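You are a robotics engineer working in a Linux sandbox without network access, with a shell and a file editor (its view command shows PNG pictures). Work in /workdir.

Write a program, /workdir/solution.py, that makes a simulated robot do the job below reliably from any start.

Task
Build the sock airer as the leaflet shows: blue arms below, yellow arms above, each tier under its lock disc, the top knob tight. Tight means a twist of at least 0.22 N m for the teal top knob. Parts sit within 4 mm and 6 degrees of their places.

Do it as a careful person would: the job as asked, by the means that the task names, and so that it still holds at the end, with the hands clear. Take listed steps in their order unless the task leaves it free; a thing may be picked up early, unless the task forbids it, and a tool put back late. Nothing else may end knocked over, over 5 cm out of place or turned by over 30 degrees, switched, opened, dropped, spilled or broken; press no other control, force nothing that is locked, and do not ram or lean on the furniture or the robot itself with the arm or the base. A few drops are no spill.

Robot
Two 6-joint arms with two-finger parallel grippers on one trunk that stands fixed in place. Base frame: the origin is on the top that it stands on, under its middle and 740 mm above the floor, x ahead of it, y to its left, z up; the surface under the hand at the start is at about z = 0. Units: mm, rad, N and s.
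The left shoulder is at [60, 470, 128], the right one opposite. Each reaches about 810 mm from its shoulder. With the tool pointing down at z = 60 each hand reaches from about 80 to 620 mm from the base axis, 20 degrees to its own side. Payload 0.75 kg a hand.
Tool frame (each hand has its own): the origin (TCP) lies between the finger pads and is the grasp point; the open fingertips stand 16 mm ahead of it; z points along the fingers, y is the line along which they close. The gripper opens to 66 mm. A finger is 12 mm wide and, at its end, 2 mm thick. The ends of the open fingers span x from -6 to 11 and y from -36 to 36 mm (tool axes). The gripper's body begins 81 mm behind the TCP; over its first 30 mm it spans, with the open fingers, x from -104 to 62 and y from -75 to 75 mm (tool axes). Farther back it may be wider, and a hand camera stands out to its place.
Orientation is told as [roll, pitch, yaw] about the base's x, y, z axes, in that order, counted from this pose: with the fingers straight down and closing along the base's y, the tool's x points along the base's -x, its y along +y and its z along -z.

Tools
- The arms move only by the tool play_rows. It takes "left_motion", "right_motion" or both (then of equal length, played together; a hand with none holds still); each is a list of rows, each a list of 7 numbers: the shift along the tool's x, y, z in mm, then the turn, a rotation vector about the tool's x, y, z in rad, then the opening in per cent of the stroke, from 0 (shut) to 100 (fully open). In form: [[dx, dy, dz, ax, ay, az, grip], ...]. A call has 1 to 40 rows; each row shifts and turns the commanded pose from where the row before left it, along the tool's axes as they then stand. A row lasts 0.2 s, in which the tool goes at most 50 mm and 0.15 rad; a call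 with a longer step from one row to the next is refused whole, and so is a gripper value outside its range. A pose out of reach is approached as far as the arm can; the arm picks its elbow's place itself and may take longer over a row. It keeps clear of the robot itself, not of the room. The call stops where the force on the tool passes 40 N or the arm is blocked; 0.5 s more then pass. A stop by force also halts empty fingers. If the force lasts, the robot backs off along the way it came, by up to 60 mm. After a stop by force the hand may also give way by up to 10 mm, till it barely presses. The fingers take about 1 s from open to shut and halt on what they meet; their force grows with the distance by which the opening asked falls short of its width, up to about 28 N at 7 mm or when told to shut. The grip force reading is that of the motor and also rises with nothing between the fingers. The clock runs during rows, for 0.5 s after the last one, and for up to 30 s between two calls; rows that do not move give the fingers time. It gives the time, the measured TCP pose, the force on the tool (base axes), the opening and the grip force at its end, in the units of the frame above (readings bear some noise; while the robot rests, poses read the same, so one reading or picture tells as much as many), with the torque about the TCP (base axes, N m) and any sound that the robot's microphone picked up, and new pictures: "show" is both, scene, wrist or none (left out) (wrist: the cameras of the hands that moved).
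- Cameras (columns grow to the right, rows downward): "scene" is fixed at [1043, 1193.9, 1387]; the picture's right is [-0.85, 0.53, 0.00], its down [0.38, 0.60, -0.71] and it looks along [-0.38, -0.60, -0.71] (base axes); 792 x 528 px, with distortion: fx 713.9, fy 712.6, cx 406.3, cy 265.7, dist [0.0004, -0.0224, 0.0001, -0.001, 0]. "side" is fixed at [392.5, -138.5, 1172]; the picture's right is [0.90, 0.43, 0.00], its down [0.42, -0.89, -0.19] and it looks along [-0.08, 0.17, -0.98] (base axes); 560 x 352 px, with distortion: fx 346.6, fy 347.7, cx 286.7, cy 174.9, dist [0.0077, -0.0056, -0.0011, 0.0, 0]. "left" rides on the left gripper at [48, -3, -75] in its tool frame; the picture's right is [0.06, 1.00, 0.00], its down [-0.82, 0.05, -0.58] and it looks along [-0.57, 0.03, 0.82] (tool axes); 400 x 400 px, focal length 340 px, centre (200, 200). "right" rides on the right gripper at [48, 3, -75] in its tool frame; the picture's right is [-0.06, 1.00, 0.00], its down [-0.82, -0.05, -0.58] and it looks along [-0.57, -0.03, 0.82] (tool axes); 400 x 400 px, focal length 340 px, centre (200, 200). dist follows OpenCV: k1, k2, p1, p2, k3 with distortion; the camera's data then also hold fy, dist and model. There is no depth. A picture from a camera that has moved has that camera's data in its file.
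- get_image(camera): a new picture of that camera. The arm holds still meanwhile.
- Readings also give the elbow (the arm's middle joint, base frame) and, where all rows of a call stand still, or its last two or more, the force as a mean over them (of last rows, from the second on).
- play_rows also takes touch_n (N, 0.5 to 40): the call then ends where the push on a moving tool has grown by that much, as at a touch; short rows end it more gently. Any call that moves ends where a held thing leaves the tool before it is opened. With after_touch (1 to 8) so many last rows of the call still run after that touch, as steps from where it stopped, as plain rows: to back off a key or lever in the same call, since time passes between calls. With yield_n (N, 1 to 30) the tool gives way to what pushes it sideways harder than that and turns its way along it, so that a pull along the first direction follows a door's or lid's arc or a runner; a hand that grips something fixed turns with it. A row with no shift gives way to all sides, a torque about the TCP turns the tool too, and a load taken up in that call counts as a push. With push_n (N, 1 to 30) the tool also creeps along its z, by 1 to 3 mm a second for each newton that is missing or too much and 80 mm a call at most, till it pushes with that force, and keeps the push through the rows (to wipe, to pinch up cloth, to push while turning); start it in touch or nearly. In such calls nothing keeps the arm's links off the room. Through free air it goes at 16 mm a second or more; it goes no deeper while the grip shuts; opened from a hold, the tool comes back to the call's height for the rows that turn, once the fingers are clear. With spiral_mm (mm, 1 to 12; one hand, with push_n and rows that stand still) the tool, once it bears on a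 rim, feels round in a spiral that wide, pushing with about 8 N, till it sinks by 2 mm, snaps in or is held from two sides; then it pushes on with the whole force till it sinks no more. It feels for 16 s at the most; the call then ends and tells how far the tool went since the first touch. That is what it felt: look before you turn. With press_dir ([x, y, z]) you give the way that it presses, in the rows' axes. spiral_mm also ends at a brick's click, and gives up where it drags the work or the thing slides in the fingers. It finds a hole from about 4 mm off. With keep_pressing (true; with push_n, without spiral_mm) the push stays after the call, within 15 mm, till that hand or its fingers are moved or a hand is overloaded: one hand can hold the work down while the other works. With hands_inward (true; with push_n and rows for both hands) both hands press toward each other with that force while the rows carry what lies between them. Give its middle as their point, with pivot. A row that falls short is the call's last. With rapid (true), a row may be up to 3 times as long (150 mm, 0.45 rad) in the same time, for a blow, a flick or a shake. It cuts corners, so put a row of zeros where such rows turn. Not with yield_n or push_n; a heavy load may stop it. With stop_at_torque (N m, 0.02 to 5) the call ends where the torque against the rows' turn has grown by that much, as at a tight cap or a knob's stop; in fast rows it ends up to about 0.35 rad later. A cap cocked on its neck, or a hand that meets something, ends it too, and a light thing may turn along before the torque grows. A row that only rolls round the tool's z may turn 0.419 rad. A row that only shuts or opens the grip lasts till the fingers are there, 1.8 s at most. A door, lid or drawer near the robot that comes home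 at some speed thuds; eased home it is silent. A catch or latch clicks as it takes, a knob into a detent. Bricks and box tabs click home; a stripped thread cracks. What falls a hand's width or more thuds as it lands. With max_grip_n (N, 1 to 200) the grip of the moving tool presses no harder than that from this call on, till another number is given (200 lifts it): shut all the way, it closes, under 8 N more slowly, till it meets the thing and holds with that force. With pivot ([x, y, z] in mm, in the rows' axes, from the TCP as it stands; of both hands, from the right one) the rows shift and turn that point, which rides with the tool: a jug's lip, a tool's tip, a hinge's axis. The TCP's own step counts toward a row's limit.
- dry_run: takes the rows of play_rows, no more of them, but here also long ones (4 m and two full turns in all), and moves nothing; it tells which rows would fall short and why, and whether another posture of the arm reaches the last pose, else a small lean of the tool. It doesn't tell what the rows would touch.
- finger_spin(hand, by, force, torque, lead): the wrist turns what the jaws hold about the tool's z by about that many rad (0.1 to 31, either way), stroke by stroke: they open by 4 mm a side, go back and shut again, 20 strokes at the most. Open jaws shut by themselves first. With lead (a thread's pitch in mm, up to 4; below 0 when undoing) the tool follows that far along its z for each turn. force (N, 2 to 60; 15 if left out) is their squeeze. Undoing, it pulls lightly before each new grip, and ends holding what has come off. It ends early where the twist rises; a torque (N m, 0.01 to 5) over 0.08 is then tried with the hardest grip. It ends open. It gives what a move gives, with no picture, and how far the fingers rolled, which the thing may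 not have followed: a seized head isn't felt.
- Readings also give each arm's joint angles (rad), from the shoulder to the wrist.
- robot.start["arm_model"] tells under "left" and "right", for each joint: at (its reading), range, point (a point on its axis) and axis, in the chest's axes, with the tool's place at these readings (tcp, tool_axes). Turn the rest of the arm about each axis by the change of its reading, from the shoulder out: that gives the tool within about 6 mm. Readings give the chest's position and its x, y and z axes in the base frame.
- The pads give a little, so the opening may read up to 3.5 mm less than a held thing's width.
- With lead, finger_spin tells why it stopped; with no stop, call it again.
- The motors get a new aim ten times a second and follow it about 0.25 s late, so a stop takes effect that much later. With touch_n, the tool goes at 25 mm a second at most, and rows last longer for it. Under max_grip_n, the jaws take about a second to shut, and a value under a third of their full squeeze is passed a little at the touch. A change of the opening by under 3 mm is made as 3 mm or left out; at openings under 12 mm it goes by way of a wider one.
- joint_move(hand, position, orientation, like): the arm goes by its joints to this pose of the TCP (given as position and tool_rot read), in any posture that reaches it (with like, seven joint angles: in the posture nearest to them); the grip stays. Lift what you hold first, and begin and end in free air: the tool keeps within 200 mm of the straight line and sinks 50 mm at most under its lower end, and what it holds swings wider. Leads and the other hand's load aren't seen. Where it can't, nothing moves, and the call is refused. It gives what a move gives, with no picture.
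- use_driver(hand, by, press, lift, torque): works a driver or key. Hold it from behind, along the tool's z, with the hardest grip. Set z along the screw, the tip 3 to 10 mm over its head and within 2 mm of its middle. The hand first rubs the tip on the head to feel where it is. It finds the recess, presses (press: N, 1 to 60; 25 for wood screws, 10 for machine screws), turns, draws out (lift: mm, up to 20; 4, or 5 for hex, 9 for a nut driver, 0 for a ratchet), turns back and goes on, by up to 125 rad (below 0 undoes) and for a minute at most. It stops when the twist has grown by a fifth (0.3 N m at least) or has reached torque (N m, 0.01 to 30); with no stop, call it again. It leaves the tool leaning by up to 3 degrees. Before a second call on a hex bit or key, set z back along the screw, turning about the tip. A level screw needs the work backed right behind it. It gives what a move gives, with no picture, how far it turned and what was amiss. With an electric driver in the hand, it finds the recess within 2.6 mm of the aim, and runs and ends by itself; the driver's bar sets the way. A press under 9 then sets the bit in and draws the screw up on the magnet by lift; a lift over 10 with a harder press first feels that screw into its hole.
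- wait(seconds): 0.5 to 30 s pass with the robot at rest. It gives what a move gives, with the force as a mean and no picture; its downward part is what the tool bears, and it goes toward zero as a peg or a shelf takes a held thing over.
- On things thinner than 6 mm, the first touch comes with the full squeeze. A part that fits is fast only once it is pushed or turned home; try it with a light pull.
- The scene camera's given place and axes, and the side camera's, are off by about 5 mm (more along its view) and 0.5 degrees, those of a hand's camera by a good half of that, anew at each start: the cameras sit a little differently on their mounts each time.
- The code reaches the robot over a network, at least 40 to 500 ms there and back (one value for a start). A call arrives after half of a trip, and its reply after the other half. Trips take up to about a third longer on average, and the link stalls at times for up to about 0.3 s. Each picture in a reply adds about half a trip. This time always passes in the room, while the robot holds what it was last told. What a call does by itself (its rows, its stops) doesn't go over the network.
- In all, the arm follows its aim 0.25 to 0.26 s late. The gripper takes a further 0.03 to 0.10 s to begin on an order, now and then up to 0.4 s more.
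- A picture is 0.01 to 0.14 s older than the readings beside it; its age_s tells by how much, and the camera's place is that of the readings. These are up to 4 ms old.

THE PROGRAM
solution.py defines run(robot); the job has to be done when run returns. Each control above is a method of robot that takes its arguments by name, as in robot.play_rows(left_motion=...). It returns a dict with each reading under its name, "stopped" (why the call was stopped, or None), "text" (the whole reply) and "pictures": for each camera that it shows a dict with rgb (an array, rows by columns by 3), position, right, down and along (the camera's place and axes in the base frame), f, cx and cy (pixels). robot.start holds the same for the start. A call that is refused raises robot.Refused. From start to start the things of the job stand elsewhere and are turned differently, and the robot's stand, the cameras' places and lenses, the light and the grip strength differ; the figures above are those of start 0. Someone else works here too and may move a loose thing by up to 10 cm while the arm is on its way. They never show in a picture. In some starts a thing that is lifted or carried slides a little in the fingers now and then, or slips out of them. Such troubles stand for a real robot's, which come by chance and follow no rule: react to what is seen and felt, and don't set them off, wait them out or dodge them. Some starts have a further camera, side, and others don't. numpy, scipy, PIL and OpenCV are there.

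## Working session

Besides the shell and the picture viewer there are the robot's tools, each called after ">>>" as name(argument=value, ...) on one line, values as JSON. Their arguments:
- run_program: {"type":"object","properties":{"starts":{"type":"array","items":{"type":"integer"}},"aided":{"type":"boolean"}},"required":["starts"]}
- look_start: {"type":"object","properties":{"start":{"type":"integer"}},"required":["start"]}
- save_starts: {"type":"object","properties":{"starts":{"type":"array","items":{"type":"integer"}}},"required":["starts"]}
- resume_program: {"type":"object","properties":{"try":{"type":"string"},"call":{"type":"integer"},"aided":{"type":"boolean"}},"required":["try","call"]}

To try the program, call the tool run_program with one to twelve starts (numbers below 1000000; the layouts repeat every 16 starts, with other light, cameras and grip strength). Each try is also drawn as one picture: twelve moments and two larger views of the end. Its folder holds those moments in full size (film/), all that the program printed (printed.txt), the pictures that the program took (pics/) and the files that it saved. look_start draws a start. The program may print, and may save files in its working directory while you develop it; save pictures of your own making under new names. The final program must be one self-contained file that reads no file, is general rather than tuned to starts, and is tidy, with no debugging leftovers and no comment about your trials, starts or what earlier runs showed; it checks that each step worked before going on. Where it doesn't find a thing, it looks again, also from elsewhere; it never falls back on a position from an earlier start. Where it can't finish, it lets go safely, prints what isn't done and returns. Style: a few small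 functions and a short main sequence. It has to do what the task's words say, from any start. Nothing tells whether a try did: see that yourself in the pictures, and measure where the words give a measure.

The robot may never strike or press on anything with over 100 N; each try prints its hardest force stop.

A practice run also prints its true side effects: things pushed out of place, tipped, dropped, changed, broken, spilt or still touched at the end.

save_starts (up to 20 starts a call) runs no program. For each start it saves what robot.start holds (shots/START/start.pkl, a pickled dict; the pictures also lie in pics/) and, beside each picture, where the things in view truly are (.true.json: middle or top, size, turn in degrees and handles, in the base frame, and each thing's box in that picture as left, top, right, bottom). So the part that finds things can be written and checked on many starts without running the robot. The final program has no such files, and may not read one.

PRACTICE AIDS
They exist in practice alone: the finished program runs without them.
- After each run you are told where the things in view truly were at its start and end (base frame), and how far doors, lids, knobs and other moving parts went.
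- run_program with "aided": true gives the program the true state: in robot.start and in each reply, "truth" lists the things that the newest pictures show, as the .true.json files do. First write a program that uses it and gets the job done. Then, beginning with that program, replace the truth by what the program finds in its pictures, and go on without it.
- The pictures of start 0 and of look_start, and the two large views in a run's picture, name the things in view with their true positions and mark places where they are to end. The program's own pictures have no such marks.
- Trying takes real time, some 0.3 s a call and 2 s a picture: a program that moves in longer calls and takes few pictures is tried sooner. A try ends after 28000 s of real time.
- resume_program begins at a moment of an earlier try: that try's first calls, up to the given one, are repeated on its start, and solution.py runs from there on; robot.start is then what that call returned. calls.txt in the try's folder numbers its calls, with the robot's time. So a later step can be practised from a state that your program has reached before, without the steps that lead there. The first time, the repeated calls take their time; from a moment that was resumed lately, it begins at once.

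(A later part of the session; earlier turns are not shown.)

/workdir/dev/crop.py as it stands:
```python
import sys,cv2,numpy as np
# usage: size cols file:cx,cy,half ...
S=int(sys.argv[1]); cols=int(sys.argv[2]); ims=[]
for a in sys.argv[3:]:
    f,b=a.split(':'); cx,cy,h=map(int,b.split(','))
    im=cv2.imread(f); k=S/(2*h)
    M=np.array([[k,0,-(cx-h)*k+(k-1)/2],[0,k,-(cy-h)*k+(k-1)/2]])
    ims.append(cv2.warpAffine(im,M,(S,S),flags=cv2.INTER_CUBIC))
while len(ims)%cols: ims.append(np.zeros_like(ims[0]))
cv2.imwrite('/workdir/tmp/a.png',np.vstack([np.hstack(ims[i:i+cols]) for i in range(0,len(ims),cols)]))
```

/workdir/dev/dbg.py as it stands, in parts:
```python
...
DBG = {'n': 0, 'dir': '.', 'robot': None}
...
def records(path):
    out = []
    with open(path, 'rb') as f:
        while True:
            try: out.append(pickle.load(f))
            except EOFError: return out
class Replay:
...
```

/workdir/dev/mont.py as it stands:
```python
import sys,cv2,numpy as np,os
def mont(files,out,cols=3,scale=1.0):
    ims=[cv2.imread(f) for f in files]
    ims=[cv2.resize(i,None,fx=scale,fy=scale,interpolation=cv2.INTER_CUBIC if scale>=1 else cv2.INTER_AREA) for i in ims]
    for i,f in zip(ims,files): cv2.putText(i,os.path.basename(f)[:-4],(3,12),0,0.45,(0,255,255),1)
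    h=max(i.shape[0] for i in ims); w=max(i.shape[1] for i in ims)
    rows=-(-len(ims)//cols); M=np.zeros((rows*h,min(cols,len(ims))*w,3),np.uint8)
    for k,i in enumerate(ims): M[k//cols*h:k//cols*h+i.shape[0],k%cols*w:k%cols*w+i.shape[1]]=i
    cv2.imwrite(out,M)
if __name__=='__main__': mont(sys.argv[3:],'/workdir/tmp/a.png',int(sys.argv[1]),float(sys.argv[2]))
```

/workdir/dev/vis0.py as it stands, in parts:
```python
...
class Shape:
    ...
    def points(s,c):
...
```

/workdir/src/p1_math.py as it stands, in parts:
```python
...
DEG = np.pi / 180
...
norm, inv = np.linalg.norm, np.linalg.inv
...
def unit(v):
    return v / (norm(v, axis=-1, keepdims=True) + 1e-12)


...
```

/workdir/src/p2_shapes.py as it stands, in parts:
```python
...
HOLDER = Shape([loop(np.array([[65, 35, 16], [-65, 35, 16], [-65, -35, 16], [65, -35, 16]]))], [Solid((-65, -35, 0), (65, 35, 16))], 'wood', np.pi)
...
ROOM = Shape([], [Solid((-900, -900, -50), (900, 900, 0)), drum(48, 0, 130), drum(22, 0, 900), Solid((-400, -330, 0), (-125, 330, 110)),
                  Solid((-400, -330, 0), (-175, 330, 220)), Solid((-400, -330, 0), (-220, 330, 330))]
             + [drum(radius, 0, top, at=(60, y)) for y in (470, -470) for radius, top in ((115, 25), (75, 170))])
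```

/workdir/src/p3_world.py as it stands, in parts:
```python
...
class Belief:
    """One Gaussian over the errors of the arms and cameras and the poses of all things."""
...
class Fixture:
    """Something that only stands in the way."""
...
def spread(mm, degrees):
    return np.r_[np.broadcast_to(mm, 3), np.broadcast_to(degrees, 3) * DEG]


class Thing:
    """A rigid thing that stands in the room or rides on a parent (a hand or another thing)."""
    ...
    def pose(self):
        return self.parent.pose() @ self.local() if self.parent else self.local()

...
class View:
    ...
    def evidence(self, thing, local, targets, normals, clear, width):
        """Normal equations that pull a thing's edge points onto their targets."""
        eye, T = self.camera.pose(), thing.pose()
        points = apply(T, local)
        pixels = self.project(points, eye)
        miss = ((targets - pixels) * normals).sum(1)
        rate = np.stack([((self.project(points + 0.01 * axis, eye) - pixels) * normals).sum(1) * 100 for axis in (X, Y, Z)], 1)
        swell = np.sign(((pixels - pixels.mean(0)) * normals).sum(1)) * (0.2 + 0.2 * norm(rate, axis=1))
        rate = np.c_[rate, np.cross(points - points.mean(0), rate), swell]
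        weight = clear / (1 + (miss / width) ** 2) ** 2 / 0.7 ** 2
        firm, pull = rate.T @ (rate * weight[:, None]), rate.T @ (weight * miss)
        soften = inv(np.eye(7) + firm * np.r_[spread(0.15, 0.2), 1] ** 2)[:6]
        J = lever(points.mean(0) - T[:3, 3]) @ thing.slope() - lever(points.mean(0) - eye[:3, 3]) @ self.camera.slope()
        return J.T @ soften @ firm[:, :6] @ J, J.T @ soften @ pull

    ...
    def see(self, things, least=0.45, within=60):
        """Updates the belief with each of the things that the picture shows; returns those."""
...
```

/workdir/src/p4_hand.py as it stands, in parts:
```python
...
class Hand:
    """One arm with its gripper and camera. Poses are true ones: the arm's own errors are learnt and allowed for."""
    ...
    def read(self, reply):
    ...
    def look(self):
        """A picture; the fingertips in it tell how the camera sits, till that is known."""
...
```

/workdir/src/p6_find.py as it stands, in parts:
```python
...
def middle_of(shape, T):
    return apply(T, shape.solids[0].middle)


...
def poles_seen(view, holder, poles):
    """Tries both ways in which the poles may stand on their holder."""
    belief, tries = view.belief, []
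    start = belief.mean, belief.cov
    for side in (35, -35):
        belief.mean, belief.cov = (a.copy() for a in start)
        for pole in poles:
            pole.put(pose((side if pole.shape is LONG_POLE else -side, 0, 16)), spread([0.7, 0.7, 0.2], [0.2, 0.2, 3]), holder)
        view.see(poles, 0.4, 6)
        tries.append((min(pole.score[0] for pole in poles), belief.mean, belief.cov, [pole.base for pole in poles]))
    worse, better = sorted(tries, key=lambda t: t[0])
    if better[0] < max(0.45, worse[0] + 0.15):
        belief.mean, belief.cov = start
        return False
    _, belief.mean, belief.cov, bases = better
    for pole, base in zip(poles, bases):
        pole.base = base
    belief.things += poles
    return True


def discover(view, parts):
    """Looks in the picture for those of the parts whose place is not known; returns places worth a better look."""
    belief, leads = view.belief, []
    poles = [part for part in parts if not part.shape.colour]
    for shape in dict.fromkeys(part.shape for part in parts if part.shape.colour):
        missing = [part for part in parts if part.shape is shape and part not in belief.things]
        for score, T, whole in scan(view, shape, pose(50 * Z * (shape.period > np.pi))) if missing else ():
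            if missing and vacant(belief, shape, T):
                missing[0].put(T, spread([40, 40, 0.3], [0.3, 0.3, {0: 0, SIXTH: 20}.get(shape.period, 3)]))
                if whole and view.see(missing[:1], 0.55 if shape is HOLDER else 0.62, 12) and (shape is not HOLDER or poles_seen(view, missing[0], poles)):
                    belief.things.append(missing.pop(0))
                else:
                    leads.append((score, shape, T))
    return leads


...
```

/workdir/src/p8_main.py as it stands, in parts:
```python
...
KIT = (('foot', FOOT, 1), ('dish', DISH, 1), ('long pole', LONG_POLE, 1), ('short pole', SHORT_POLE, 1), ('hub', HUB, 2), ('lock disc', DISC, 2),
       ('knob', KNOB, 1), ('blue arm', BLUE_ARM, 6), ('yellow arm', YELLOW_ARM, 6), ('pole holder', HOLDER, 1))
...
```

View /workdir/runs/019_start15/film.png

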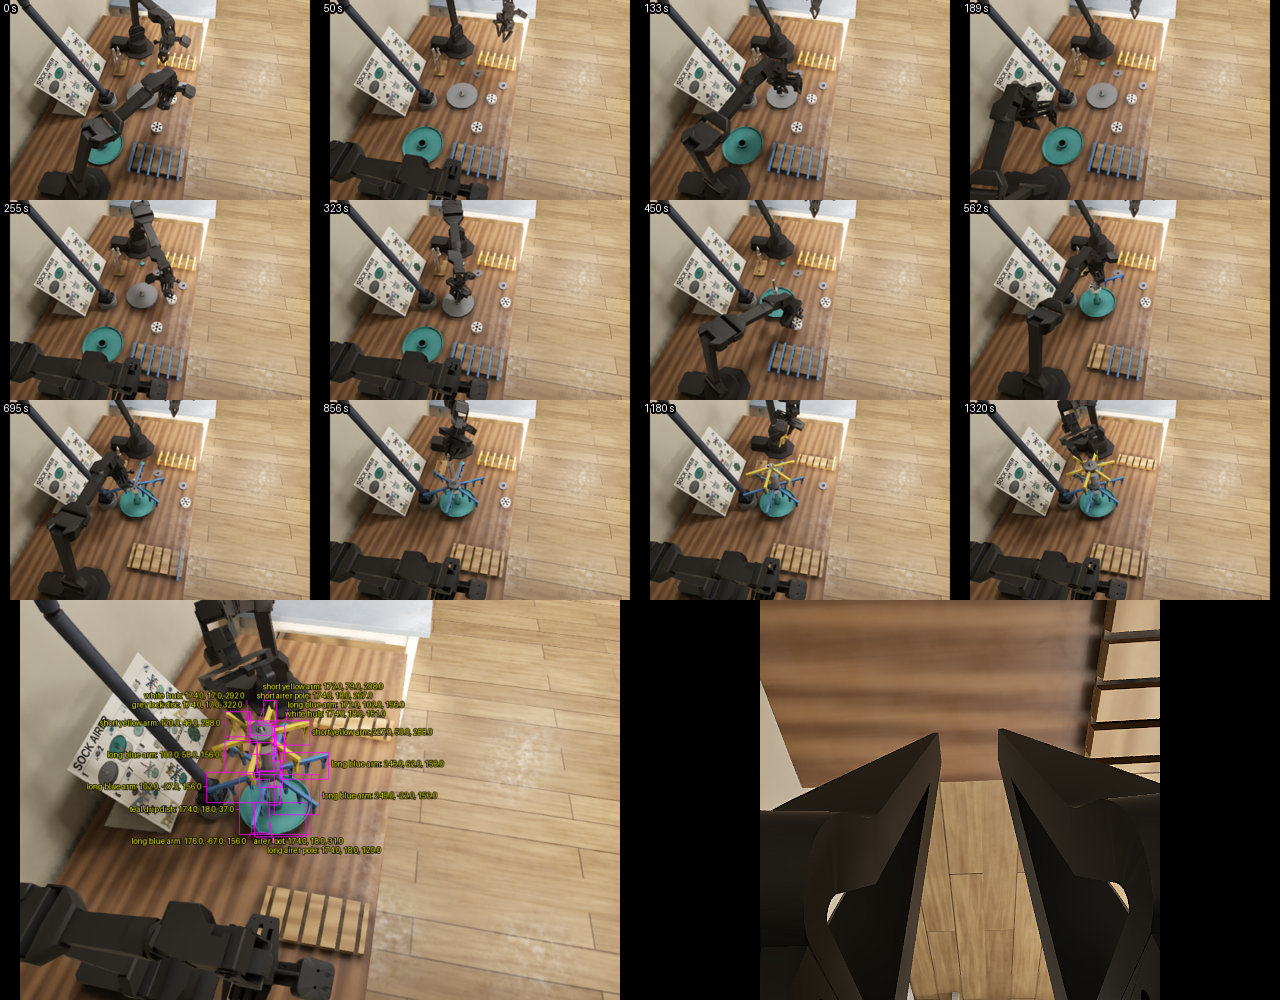

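```bash
cd /workdir && for d in 14 4 7; do echo == $d; tail -22 runs/019_start$d/notes.txt | cut -c1-200; done; grep -n -A22 "PLAN foot" runs/019_start15/notes.txt | cut -c1-200
```

```text
== 14
[68] at grasp left t 306.1 [231.08  88.29  17.44] err [-0.24  0.77 -0.64] [ 0.17  0.06 -0.19] F [ 0.2 -2.2 -1.9] T [-0.1  -0.09 -0.04] w 66.0
[70] lifted left t 309.8 [230.56  87.75  62.8 ]  F [ 0.3 -0.7 -2.1] T [-0.1  -0.04 -0.02] w 56.4
[71] see left lock disc(0.68,66,0.7mm,0.3d)
[71] HOLD lock disc [ 0.43  0.04 -0.27] [0.09 0.27 0.03]
[76] set down left t 320.8 [394.16 301.61  18.86] err [ 0.65 -0.35  1.49] [-0.12 -0.1  -0.36] F [-2.2  2.4 12. ] T [ 0.36  0.28 -0.02] w 56.4
[79] see left lock disc(0.72,76,2.4mm,0.1d)
[79] PLAN knob right 0.2974538096937598 [ 1.3  -4.87 19.3 ] 10.00000000000005 [-0.25  0.95  0.17]
[82] see right knob(0.61,44,3.9mm,0.0d)
[84] see right knob(0.78,44,0.6mm,0.2d)
[88] at grasp right t 343.5 [350.41 -68.6   18.33] err [-0.3  -0.26 -1.08] [-0.15  0.25  0.11] F [-1.7 -1.8  0.5] T [-0.06  0.    0.03] w 50.0
[90] lifted right t 346.9 [349.2  -66.86  63.65]  F [ 1.1  0.6 -2.9] T [ 0.09 -0.02  0.01] w 30.4
[91] see right knob(0.81,23,0.8mm,0.1d)
[91] HOLD knob [ 0.65 -0.12  0.3 ] [-0.03 -0.02 -0.01]
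[96] set down right t 365.0 [ 436.19 -100.11   18.34] err [ 0.16  0.01 -0.89] [ 0.16  0.06 -0.06] F [-1.6 -0.2  7.4] T [-0.09  0.19 -0.02] w 30.4
[99] see right knob(0.66,44,0.4mm,0.0d)
[99] PLAN foot right 0.005675912726899619 [-4.36 -2.52 56.3 ] 10.000000000000012 [0.85 0.49 0.17]
[101] see right foot(0.78,124,4.7mm,1.8d)
[104] see right foot(0.75,91,0.3mm,1.1d)
[106] at grasp right t 377.4 [206.55 -59.47  56.22] err [ 0.41 -0.28 -0.74] [ 0.09 -0.05 -0.06] F [-0.6  0.3  1.6] T [-0.07  0.06 -0.01] w 31.0
[108]    >> ['stopped in row 7 (right hand): the held thing left the tool; the commanded pose is now the measured one']
[108] lifted right t 380.7 [208.55 -59.07 101.34]  F [ 0.6  0.4 -1.8] T [ 0.08 -0.04  0.  ] w 0.0
[109] cpu 94.22314533000001
== 4
[67] PLAN lock disc left 0.37798382698940414 [ 2.52 -4.36 17.81] 10.000000000000012 [-0.49  0.85  0.17]
[69] see left lock disc(0.75,76,0.9mm,0.0d)
[72] see left lock disc(0.74,76,0.3mm,0.3d)
[74] at grasp left t 293.5 [248.01 238.21  18.71] err [-0.24 -0.68  0.75] [ 0.12 -0.06 -0.33] F [ 0.6 -0.7  2.2] T [ 0.1   0.05 -0.05] w 66.0
[76] lifted left t 297.2 [248.96 238.55  63.55]  F [ 0.   0.1 -2.4] T [-0.08 -0.08  0.01] w 56.9
[77] see left lock disc(0.71,66,0.3mm,0.3d)
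[77] HOLD lock disc [ 0.18 -0.19  0.01] [-0.16  0.2  -0.09]
[81] set down left t 308.9 [442.02 281.5   18.1 ] err [0.83 1.18 0.35] [ 0.24 -0.13  0.16] F [-0.5  1.8 11.4] T [ 0.12  0.44 -0.1 ] w 56.9
[84] see left lock disc(0.80,76,0.3mm,0.1d)
[84] PLAN knob left 0.29447550015882606 [ 2.52 -4.36 19.3 ] 10.000000000000012 [-0.49  0.85  0.17]
[86] see left knob(0.57,44,1.4mm,0.1d)
[89] see left knob(0.68,44,0.4mm,0.0d)
[91] at grasp left t 326.1 [173.29 218.57  18.79] err [-0.21 -0.21 -0.78] [-0.06 -0.06 -0.  ] F [ 0.2 -0.8  1.1] T [ 0.08  0.03 -0.04] w 49.9
[93] lifted left t 329.5 [173.12 218.76  64.78]  F [-0.5  0.5 -3.2] T [-0.07 -0.03  0.02] w 31.0
[94] see left knob(0.82,26,0.3mm,0.1d)
[94] HOLD knob [ 0.16  0.14 -0.02] [-0.07  0.05 -0.04]
[99] set down left t 342.9 [439.66  79.13  16.11] err [-0.47 -0.68 -1.86] [0.07 0.28 0.15] F [-0.2  0.   4.5] T [ 0.11  0.13 -0.04] w 31.0
[102] see left knob(0.79,44,1.0mm,0.0d)
[102] PLAN foot right 0.010019745527711982 [-0.   -5.04 56.3 ] 10.000000000000012 [0.   0.98 0.17]
[105] see right !foot(0.39,116,0.0mm,0.0d)
[105] see right !foot(0.40,115,0.0mm,0.0d)
[105] cpu 89.719753643
== 7
[54] see left !long pole(0.25,57,0.0mm,0.0d) !short pole(0.27,126,0.0mm,0.0d)
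[54] see left !long pole(0.20,168,0.4mm,0.9d) short pole(0.52,126,2.1mm,2.8d)
[57] see right !blue arm(0.14,126,0.0mm,0.0d) !blue arm(0.30,35,0.0mm,0.0d)
[57] see right !dish(0.58,136,0.0mm,0.0d)
[59] see right !blue arm(0.18,118,0.0mm,0.0d) !blue arm(0.36,32,0.0mm,0.0d)
[59] see right dish(0.66,144,3.3mm,1.3d)
[62] see left !foot(0.11,25,0.0mm,0.0d) !yellow arm(0.18,94,0.0mm,0.0d) !yellow arm(0.17,51,0.0mm,0.0d) !yellow arm(0.29,79,0.0mm,0.0d) !yellow arm(0.24,116,0.0mm,0.0d) !yellow arm(0.31,113,0.0mm,0.0d
[62] see left pole holder(0.85,160,1.2mm,0.5d)
[62] see left !long pole(0.18,168,0.0mm,0.0d) !short pole(0.28,126,0.0mm,0.0d)
[62] see left long pole(0.55,168,1.4mm,7.3d) short pole(0.67,126,2.4mm,1.8d)
[65] see right !hub(0.26,162,16.6mm,2.0d) blue arm(0.53,153,11.0mm,2.0d) blue arm(0.54,155,11.3mm,2.1d) blue arm(0.46,157,11.8mm,2.3d) !blue arm(0.25,158,12.3mm,2.0d) !blue arm(0.36,158,11.8mm,2.0d) !
[68] see right !hub(0.31,66,6.8mm,1.3d) blue arm(0.53,154,4.5mm,1.5d) !blue arm(0.31,151,4.8mm,1.3d) blue arm(0.52,148,5.2mm,1.6d) !blue arm(0.37,84,5.2mm,1.3d) !dish(0.07,148,3.8mm,1.2d)
[70] see right !hub(0.26,162,4.2mm,0.5d) blue arm(0.57,153,2.4mm,0.5d) blue arm(0.46,156,2.7mm,0.5d) !blue arm(0.35,157,2.7mm,0.5d) !blue arm(0.29,158,3.0mm,0.4d) !blue arm(0.38,158,2.9mm,0.4d) !hub(0
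[73] see right !hub(0.35,48,3.5mm,0.7d) blue arm(0.52,154,2.4mm,0.9d) !blue arm(0.29,151,2.1mm,0.7d) blue arm(0.57,149,1.9mm,0.7d) !blue arm(0.35,88,2.4mm,0.7d) !dish(0.09,148,2.0mm,0.6d)
[76] see right !hub(0.24,162,3.0mm,0.3d) blue arm(0.55,153,6.1mm,0.2d) blue arm(0.54,156,2.0mm,0.3d) !blue arm(0.34,157,2.2mm,0.3d) !blue arm(0.37,158,2.5mm,0.3d) !blue arm(0.28,158,2.4mm,0.3d) !hub(0
[78] see right !hub(0.25,145,5.1mm,0.6d) !blue arm(0.26,148,4.2mm,0.6d) !blue arm(0.41,151,4.4mm,0.5d) blue arm(0.59,153,4.8mm,0.5d) !blue arm(0.42,156,5.0mm,0.5d) !blue arm(0.42,155,4.8mm,0.5d) !hub(
[80] see right !hub(0.14,154,3.3mm,0.3d) !blue arm(0.22,157,3.8mm,0.3d) !blue arm(0.38,155,3.8mm,0.3d) !blue arm(0.40,154,3.6mm,0.3d) !blue arm(0.22,147,3.8mm,0.3d) !blue arm(0.33,150,3.8mm,0.3d) !hub
[82] see right !hub(0.29,122,4.0mm,0.5d) !blue arm(0.30,148,3.9mm,0.5d) !blue arm(0.40,151,4.0mm,0.5d) blue arm(0.59,153,4.4mm,0.7d) blue arm(0.50,156,4.6mm,0.4d) !blue arm(0.14,155,4.3mm,0.5d) !hub(0
[84] see right !hub(0.13,155,1.8mm,0.2d) !blue arm(0.29,157,2.5mm,0.2d) !blue arm(0.34,155,2.4mm,0.2d) !blue arm(0.43,154,2.3mm,0.2d) !blue arm(0.28,147,2.3mm,0.2d) !blue arm(0.24,150,2.3mm,0.2d) !hub
[86] see right !hub(0.20,136,4.3mm,0.4d) !blue arm(0.27,148,3.9mm,0.5d) !blue arm(0.36,151,4.0mm,0.4d) blue arm(0.60,153,4.3mm,0.5d) blue arm(0.59,156,4.3mm,0.4d) !blue arm(0.16,155,4.2mm,0.4d) !hub(0
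[88] see right !hub(0.11,162,1.7mm,0.2d) !blue arm(0.38,157,2.1mm,0.2d) !blue arm(0.34,155,2.0mm,0.2d) !blue arm(0.43,154,2.0mm,0.2d) !blue arm(0.25,147,2.0mm,0.2d) !blue arm(0.21,150,2.0mm,0.2d) !hub
[88] cpu 133.02338800599998
74:[63] PLAN foot left 0.005479038524964903 [ 4.36  2.52 56.3 ] 10.000000000000012 [-0.85 -0.49  0.17]
75-[65] see left foot(0.88,121,1.0mm,15.1d)
76-[69] see left foot(0.85,89,0.5mm,1.4d)
77-[71] at grasp left t 298.1 [191.07  78.49  55.63] err [-0.11  0.66 -0.57] [ 0.3  -0.02  0.09] F [0.1 0.2 1.1] T [0.07 0.02 0.  ] w 30.9
78-[73] lifted left t 301.5 [191.32  84.88  71.44]  F [  1.4  -4.1 -23.5] T [-0.12 -0.08  0.02] w 13.8
79-[74] see left foot(0.80,43,0.3mm,0.4d)
80-[74] HOLD foot [ 0.38  0.1  -0.16] [ 0.12 -0.38  0.05]
81-[86] set down left t 320.8 [179.2   24.29  55.57] err [ 1.52 -0.13  0.29] [0.16 0.15 0.23] F [-1.1  6.3  9.9] T [ 0.39  0.15 -0.05] w 13.8
82-[89] see left foot(0.85,106,1.0mm,0.5d)
83-[89] CHECKPOINT
84-[89]    truth [('airer foo', [174.0, 18.0, 31.0], 151.0, 0)]
85-[89] PLAN dish right 0.1257061292112155 [ 1.3   4.87 27.3 ] 10.000000000000012 [-0.25 -0.95  0.17]
86-[92] see right dish(1.00,75,2.7mm,0.4d)
87-[96] see right dish(1.00,69,0.2mm,0.2d)
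88-[99] at grasp right t 343.9 [  65.53 -240.51   27.23] err [ 0.16  0.6  -0.39] [ 0.09  0.16 -0.06] F [ 0.1  1.8 -1.9] T [ 0.08 -0.02  0.08] w 59.1
89-[101] lifted right t 347.3 [  64.53 -238.19   72.82]  F [-0.9  0.9 -3.8] T [0.11 0.04 0.  ] w 40.8
90-[102] see right dish(0.95,54,0.3mm,0.4d)
91-[102] HOLD dish [ 0.03 -0.02  0.2 ] [0.2  0.27 0.11]
92-[102] peek [10.  0.  0.] 1.0
93-[105] see right dish(1.00,54,0.1mm,0.1d)
94-[105] HOLD dish [-0.06 -0.02  0.01] [0.08 0.05 0.04]
95-[105] see right foot(0.73,70,1.3mm,0.3d)
96-[105] see right
```

```bash
cd /workdir/runs && head -42 019_start7/notes.txt | cut -c1-170; python3 ../dev/mont.py 3 0.6 019_start4/v0105_right.jpg $(ls 019_start7/v*right.jpg | sed -n '1p;2p;4p') 019_start7/v0070_right.jpg 019_start7/v0062_left.jpg
```

```text
[6] see left finger(0.92,49,3.3mm,0.2d) finger(0.98,49,3.2mm,0.2d)
[6] see left
[6] see left foot(0.72,167,6.5mm,4.4d)
[6] see left hub(0.65,162,1.1mm,2.8d)
[6] see left !hub(0.22,162,0.0mm,0.0d)
[6] see left !lock disc(0.47,76,0.0mm,0.0d)
[6] see left !knob(0.59,44,0.0mm,0.0d)
[9] see left !foot(0.29,132,0.0mm,0.0d) !hub(0.07,66,0.0mm,0.0d)
[9] see left !hub(0.21,162,0.0mm,0.0d)
[9] see left lock disc(0.74,76,13.3mm,5.9d)
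[9] see left pole holder(0.58,138,13.8mm,1.9d)
[9] see left
[9] see left
[9] see left !pole holder(0.38,159,0.0mm,0.0d)
[9] see left !pole holder(0.45,160,0.0mm,0.0d)
[12] see left
[12] see left !hub(0.31,143,0.0mm,0.0d)
[12] see left lock disc(0.76,65,5.5mm,1.2d)
[12] see left knob(0.70,44,1.8mm,0.3d)
[12] see left yellow arm(0.79,170,2.8mm,0.5d)
[12] see left yellow arm(0.74,170,3.1mm,1.3d)
[12] see left !yellow arm(0.54,170,0.0mm,0.0d)
[12] see left !pole holder(0.49,156,0.0mm,0.0d)
[12] see left pole holder(0.55,88,16.5mm,4.5d)
[12] see left
[12] see left
[14] see left !knob(0.34,44,0.0mm,0.0d) !yellow arm(0.26,146,0.0mm,0.0d) !yellow arm(0.31,147,0.0mm,0.0d)
[14] see left !hub(0.29,157,0.0mm,0.0d)
[14] see left yellow arm(0.68,170,3.4mm,2.4d)
[14] see left !yellow arm(0.50,170,0.0mm,0.0d)
[14] see left !yellow arm(0.58,170,0.0mm,0.0d)
[14] see left !pole holder(0.35,104,0.0mm,0.0d)
[14] see left pole holder(0.84,92,5.0mm,0.8d)
[14] see left !long pole(0.31,168,0.0mm,0.0d) !short pole(0.26,126,0.0mm,0.0d)
[14] see left !long pole(0.16,90,0.0mm,0.0d) !short pole(0.29,126,0.0mm,0.0d)
[14] see left pole holder(0.80,121,2.8mm,0.7d)
[14] see left !long pole(0.28,168,0.0mm,0.0d) !short pole(0.30,126,0.0mm,0.0d)
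[14] see left !long pole(0.23,126,0.0mm,0.0d) !short pole(0.36,126,0.0mm,0.0d)
[16] see left !foot(0.13,36,5.7mm,0.5d) !lock disc(0.14,76,5.8mm,0.6d) !knob(0.30,44,6.1mm,0.6d) yellow arm(0.65,45,5.2mm,0.5d) !yellow arm(0.35,84,5.4mm,0.5d)
[16] see left !yellow arm(0.57,170,0.0mm,0.0d)
[16] see left pole holder(0.72,112,2.5mm,1.2d)
[16] see left !short pole(0.23,126,0.0mm,0.0d)
```

View /workdir/tmp/a.png

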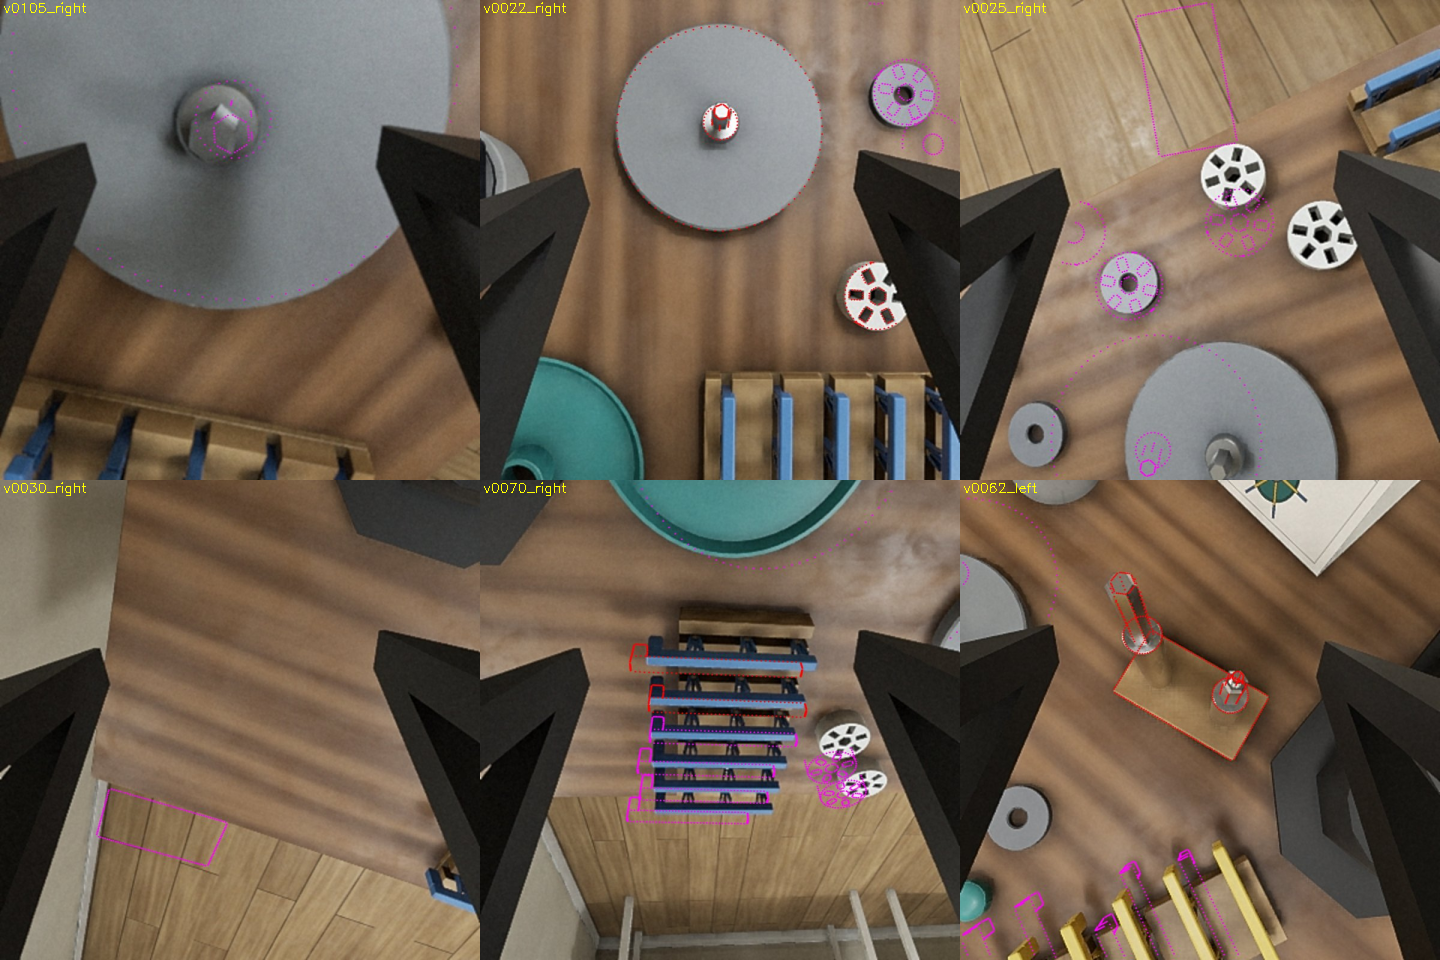

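```bash
cd /workdir/runs && python3 ../dev/mont.py 3 0.6 $(ls 019_start7/v*left.jpg | head -6); grep -n "see right" 019_start7/notes.txt | head -24 | cut -c1-200; python3 - <<'E'
import pickle,json
print(open('/workdir/runs/019_start7/calls.txt').read()[:600])
E
```

```text
50:[22] see right finger(0.99,49,1.6mm,0.2d) finger(1.00,49,1.8mm,0.2d)
51:[22] see right foot(0.74,159,28.3mm,11.5d) hub(0.80,111,22.1mm,13.2d) !lock disc(0.17,45,15.5mm,11.8d)
52:[22] see right !hub(0.21,160,0.0mm,0.0d)
53:[25] see right !foot(0.07,91,0.0mm,0.0d) !hub(0.10,162,0.0mm,0.0d) !lock disc(0.14,58,0.0mm,0.0d)
54:[25] see right !hub(0.24,162,0.0mm,0.0d)
55:[25] see right !pole holder(0.54,113,0.0mm,0.0d)
56:[25] see right !pole holder(0.21,160,0.0mm,0.0d)
57:[28] see right
58:[30] see right
59:[30] see right !pole holder(0.42,160,0.0mm,0.0d)
60:[32] see right !foot(0.18,22,0.0mm,0.0d)
61:[32] see right !hub(0.19,162,0.0mm,0.0d)
62:[32] see right blue arm(0.69,178,8.2mm,2.2d)
63:[32] see right blue arm(0.72,178,11.7mm,1.3d)
64:[35] see right
65:[35] see right !dish(0.50,110,0.0mm,0.0d)
88:[45] see right !hub(0.07,161,23.4mm,2.2d) blue arm(0.69,144,15.8mm,2.2d) blue arm(0.87,138,15.5mm,2.3d)
89:[45] see right !blue arm(0.50,178,0.0mm,0.0d)
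90:[45] see right blue arm(0.80,178,1.9mm,0.8d)
91:[45] see right pole holder(0.68,120,3.3mm,0.5d)
92:[45] see right !long pole(0.19,96,0.0mm,0.0d)
93:[45] see right !short pole(0.28,126,0.0mm,0.0d)
94:[45] see right pole holder(0.55,160,6.3mm,0.9d)
95:[45] see right !long pole(0.15,168,0.0mm,0.0d) !short pole(0.23,126,0.0mm,0.0d)
1 0.9 s joint_move
2 2.1 s joint_move
3 5.6 s play_rows
4 9.3 s play_rows
5 15.4 s play_rows
6 15.6 s get_image
7 30.1 s play_rows
8 34.8 s play_rows
9 35.0 s get_image
10 50.2 s play_rows
11 53.3 s play_rows
12 53.5 s get_image
13 66.6 s play_rows
14 66.8 s get_image
15 82.1 s play_rows
16 82.3 s get_image
17 97.9 s play_rows
18 102.2 s play_rows
19 102.4 s get_image
20 116.8 s play_rows
21 122.9 s play_rows
22 123.1 s get_image
23 137.3 s play_rows
24 141.6 s play_rows
25 141.8 s get_image
26 157.0 s play_rows
27 160.3 s play_rows
28 160.5 s get_image
29 172.1 s play_rows
30 172.3 s get_imag
```

View /workdir/tmp/a.png

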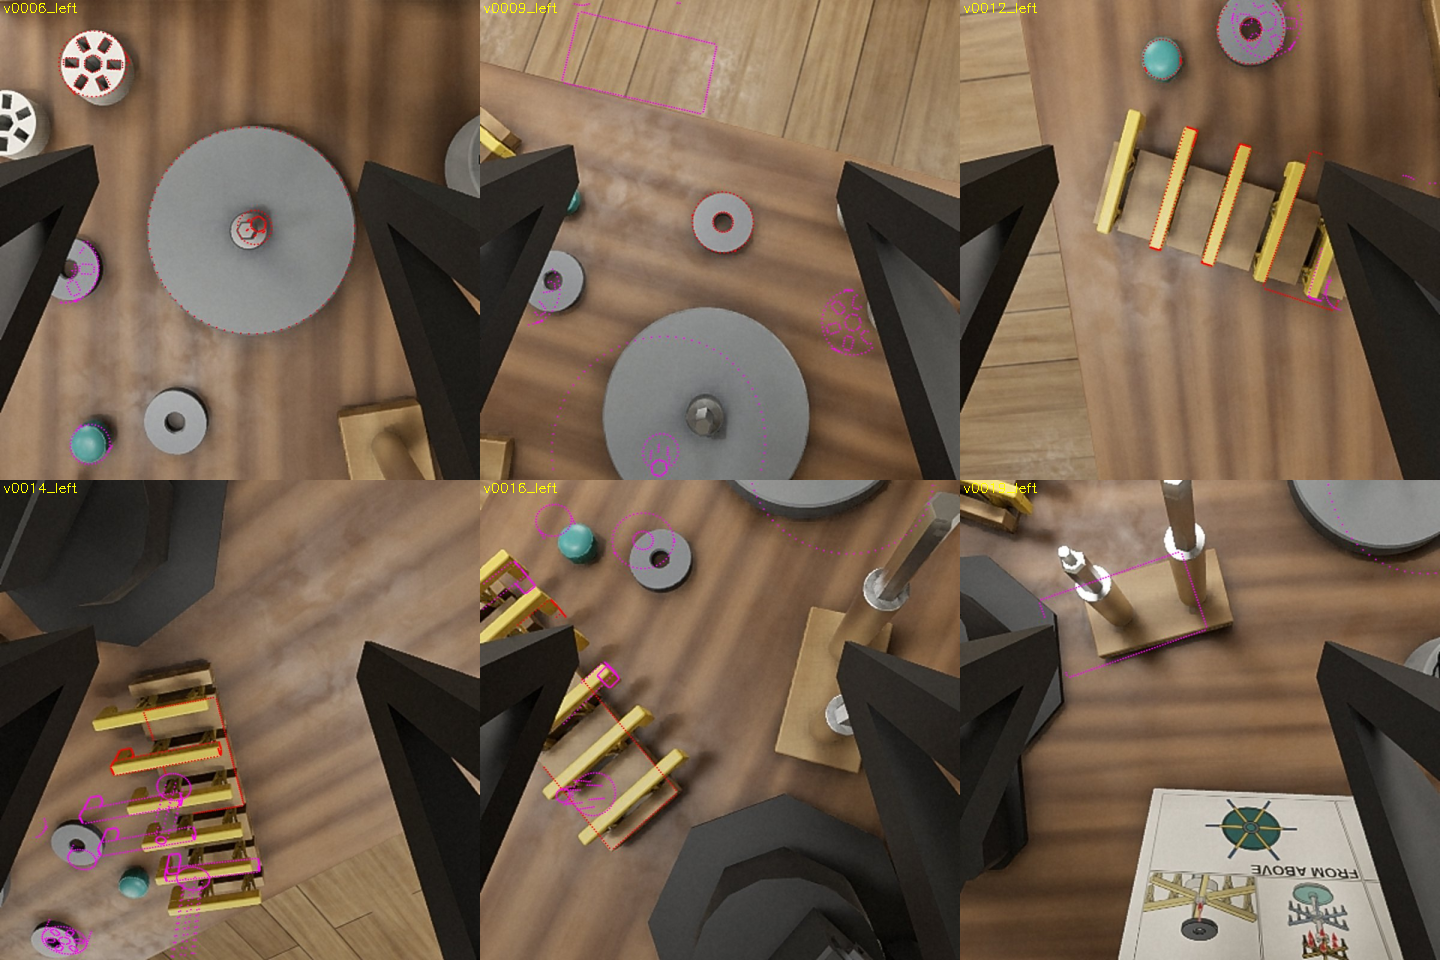

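```bash
cd /workdir && python3 - <<'E'
def sub(f,a,b):
    s=open(f).read(); assert a in s,(f,a); open(f,'w').write(s.replace(a,b))
sub('src/p3_world.py',"""        soften = inv(np.eye(7) + firm * np.r_[spread(0.15, 0.2), 1] ** 2)[:6]
""","""        sight = points.mean(0) - eye[:3, 3]
        along, far = np.outer(unit(sight), unit(sight)), (norm(sight) / 150) ** 2
        floor = np.diag(np.r_[spread(0.15, 0.2), 1] ** 2)
        floor[:3, :3] += along * (0.7 * far) ** 2
        floor[3:6, 3:6] += (np.eye(3) - along) * (0.9 * DEG * far) ** 2
        soften = inv(np.eye(7) + firm @ floor)[:6]
""")
sub('src/p6_find.py',"""                if whole and view.see(missing[:1], 0.55 if shape is HOLDER else 0.62, 12) and (shape is not HOLDER or poles_seen(view, missing[0], poles)):
                    belief.things.append(missing.pop(0))
                else:
""","""                before = belief.mean, belief.cov
                if whole and view.see(missing[:1], 0.55 if shape is HOLDER else 0.62, 12) and (shape is not HOLDER or poles_seen(view, missing[0], poles)):
                    belief.things.append(missing.pop(0))
                else:
                    belief.mean, belief.cov = before
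""")
sub('src/p6_find.py',"""        belief.mean, belief.cov = start
        return False""","""        return False""")
E
cat > dev/resurvey.py <<'E'
exec(open('/workdir/dev/lib.py').read())
import json
def resurvey(run,nmax=99):
    L=records(f'{run}/rec.pkl'); rp=Replay(f'{run}/rec.pkl'); DBG['robot']=rp; rp.n=0
    B=Belief(); H={s:Hand(rp,B,s) for s in ('left','right')}; B.fixtures=[Fixture(ROOM)]
    kit={shape:[Thing(B,name,shape,np.eye(4),spread(0,0)) for _ in range(c)] for name,shape,c in KIT}; parts=sum(kit.values(),[])
    k=0
    for i,(name,kw,r) in enumerate(L[1:],1):
        if isinstance(r,str): continue
        rp.n=i
        if name=='get_image':
            rp.i=i-1; v=H[kw['camera']].look(); v.see([t for t in B.things if t.shape.colour]); discover(v,parts); k+=1
            if k>=nmax or (k>=12 and len(B.things)==len(parts)): break
        else:
            if max(abs(np.array(kw.get('left_motion',kw.get('right_motion',[[0]*6+[100]])))[:,6]-100))>1: break
            H[kw.get('hand') or ('left' if 'left_motion' in kw else 'right')].read(r)
    T=L[0][2].get('truth') or []
    a,b=[],[]
    for t in T:
        c=[p for p in B.things if p.name.split()[-1]==t['name'].split()[-1]]
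        if c:
            m=min((middle_of(p.shape,p.pose())[:2] for p in c),key=lambda m:norm(m-t['centre'][:2])); a.append(m); b.append(t['centre'][:2])
    a,b=np.array(a),np.array(b); za,zb=(x@[1,1j] for x in (a,b)); rot=np.sum((za-za.mean()).conj()*(zb-zb.mean())); rot/=abs(rot)
    res=abs((za-za.mean())*rot-(zb-zb.mean()))
    print(run,'views',k,'missing',[p.name for p in parts if p not in B.things],'off',(a-b).mean(0),'res',np.sort(res)[::-1][:5],np.median(res).round(1))
    for h in H.values(): print('    ',B.mean[h.index[:6]]/DEG,B.mean[h.index[6:9]])
open('/workdir/tmp/notes.txt','w')
for r in sys.argv[1:]: resurvey(r)
E
time python3 dev/resurvey.py runs/019_start7; head -30 tmp/notes.txt | cut -c1-200
```

```text
runs/019_start7 views 34 missing ['foot', 'yellow arm'] off [-0.44 -0.23] res [1.49 1.33 1.15 1.09 0.97] 0.9
     [-1.51 -0.04 -0.03  5.64  0.5   2.76] [-1.81 -3.55  1.73]
     [ 1.    0.15  0.07 -3.78  0.2  -1.24] [0.02 2.71 2.21]
[6] see left finger(0.92,49,3.3mm,0.2d) finger(0.98,49,3.2mm,0.2d)
[6] see left
[6] see left !foot(0.44,166,0.0mm,0.0d)
[6] see left hub(0.77,162,2.4mm,1.8d)
[6] see left !hub(0.23,162,0.0mm,0.0d)
[6] see left lock disc(0.69,76,5.2mm,1.4d)
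[6] see left knob(0.89,44,1.1mm,0.4d)
[9] see left lock disc(1.00,43,10.8mm,1.5d)
[9] see left !foot(0.59,148,0.0mm,0.0d)
[9] see left !hub(0.27,162,0.0mm,0.0d)
[9] see left lock disc(1.00,76,3.0mm,0.7d)
[9] see left !pole holder(0.44,160,0.0mm,0.0d)
[9] see left !pole holder(0.44,160,0.0mm,0.0d)
[9] see left !pole holder(0.45,146,0.0mm,0.0d)
[12] see left lock disc(0.93,64,33.4mm,3.8d) knob(0.81,44,31.1mm,3.8d)
[12] see left yellow arm(0.83,170,1.8mm,1.4d)
[12] see left yellow arm(0.78,170,1.3mm,0.9d)
[12] see left yellow arm(0.64,170,3.1mm,0.7d)
[12] see left pole holder(0.55,87,16.8mm,4.7d)
[12] see left
[12] see left !short pole(0.07,30,0.0mm,0.0d)
[14] see left lock disc(0.92,76,2.9mm,0.4d) knob(0.89,44,3.1mm,0.4d) lock disc(0.94,70,3.9mm,0.4d) yellow arm(0.78,146,2.2mm,0.5d) yellow arm(0.83,147,2.5mm,0.5d) yellow arm(0.84,148,2.8mm,0.4d)
[14] see left !yellow arm(0.47,170,0.0mm,0.0d)
[14] see left !yellow arm(0.55,170,0.0mm,0.0d)
[14] see left pole holder(0.63,160,16.0mm,3.4d)
[14] see left !long pole(0.28,168,0.0mm,0.0d) !short pole(0.09,126,0.0mm,0.0d)
[14] see left !long pole(0.15,156,0.0mm,0.0d) !short pole(0.34,126,0.0mm,0.0d)
[14] see left !pole holder(0.45,115,0.0mm,0.0d)
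[16] see left lock disc(0.91,76,7.8mm,1.0d) knob(0.93,44,8.3mm,1.0d) yellow arm(0.57,96,7.4mm,0.9d) yellow arm(0.82,84,7.9mm,0.9d)
[16] see left !yellow arm(0.60,170,0.0mm,0.0d)
real	2m31.407s
user	2m51.890s
sys	0m2.479s
```

```bash
cd /workdir/runs && python3 ../dev/crop.py 480 3 019_start4/v0105_right.jpg:370,205,110 019_start14/v0101_right.jpg:400,230,110 019_start14/v0104_right.jpg:410,290,160 019_start15/v0065_left.jpg:400,230,110 019_start15/v0069_left.jpg:400,290,160 019_start15/v0089_left.jpg:400,290,160
```

```text
(no output)
```

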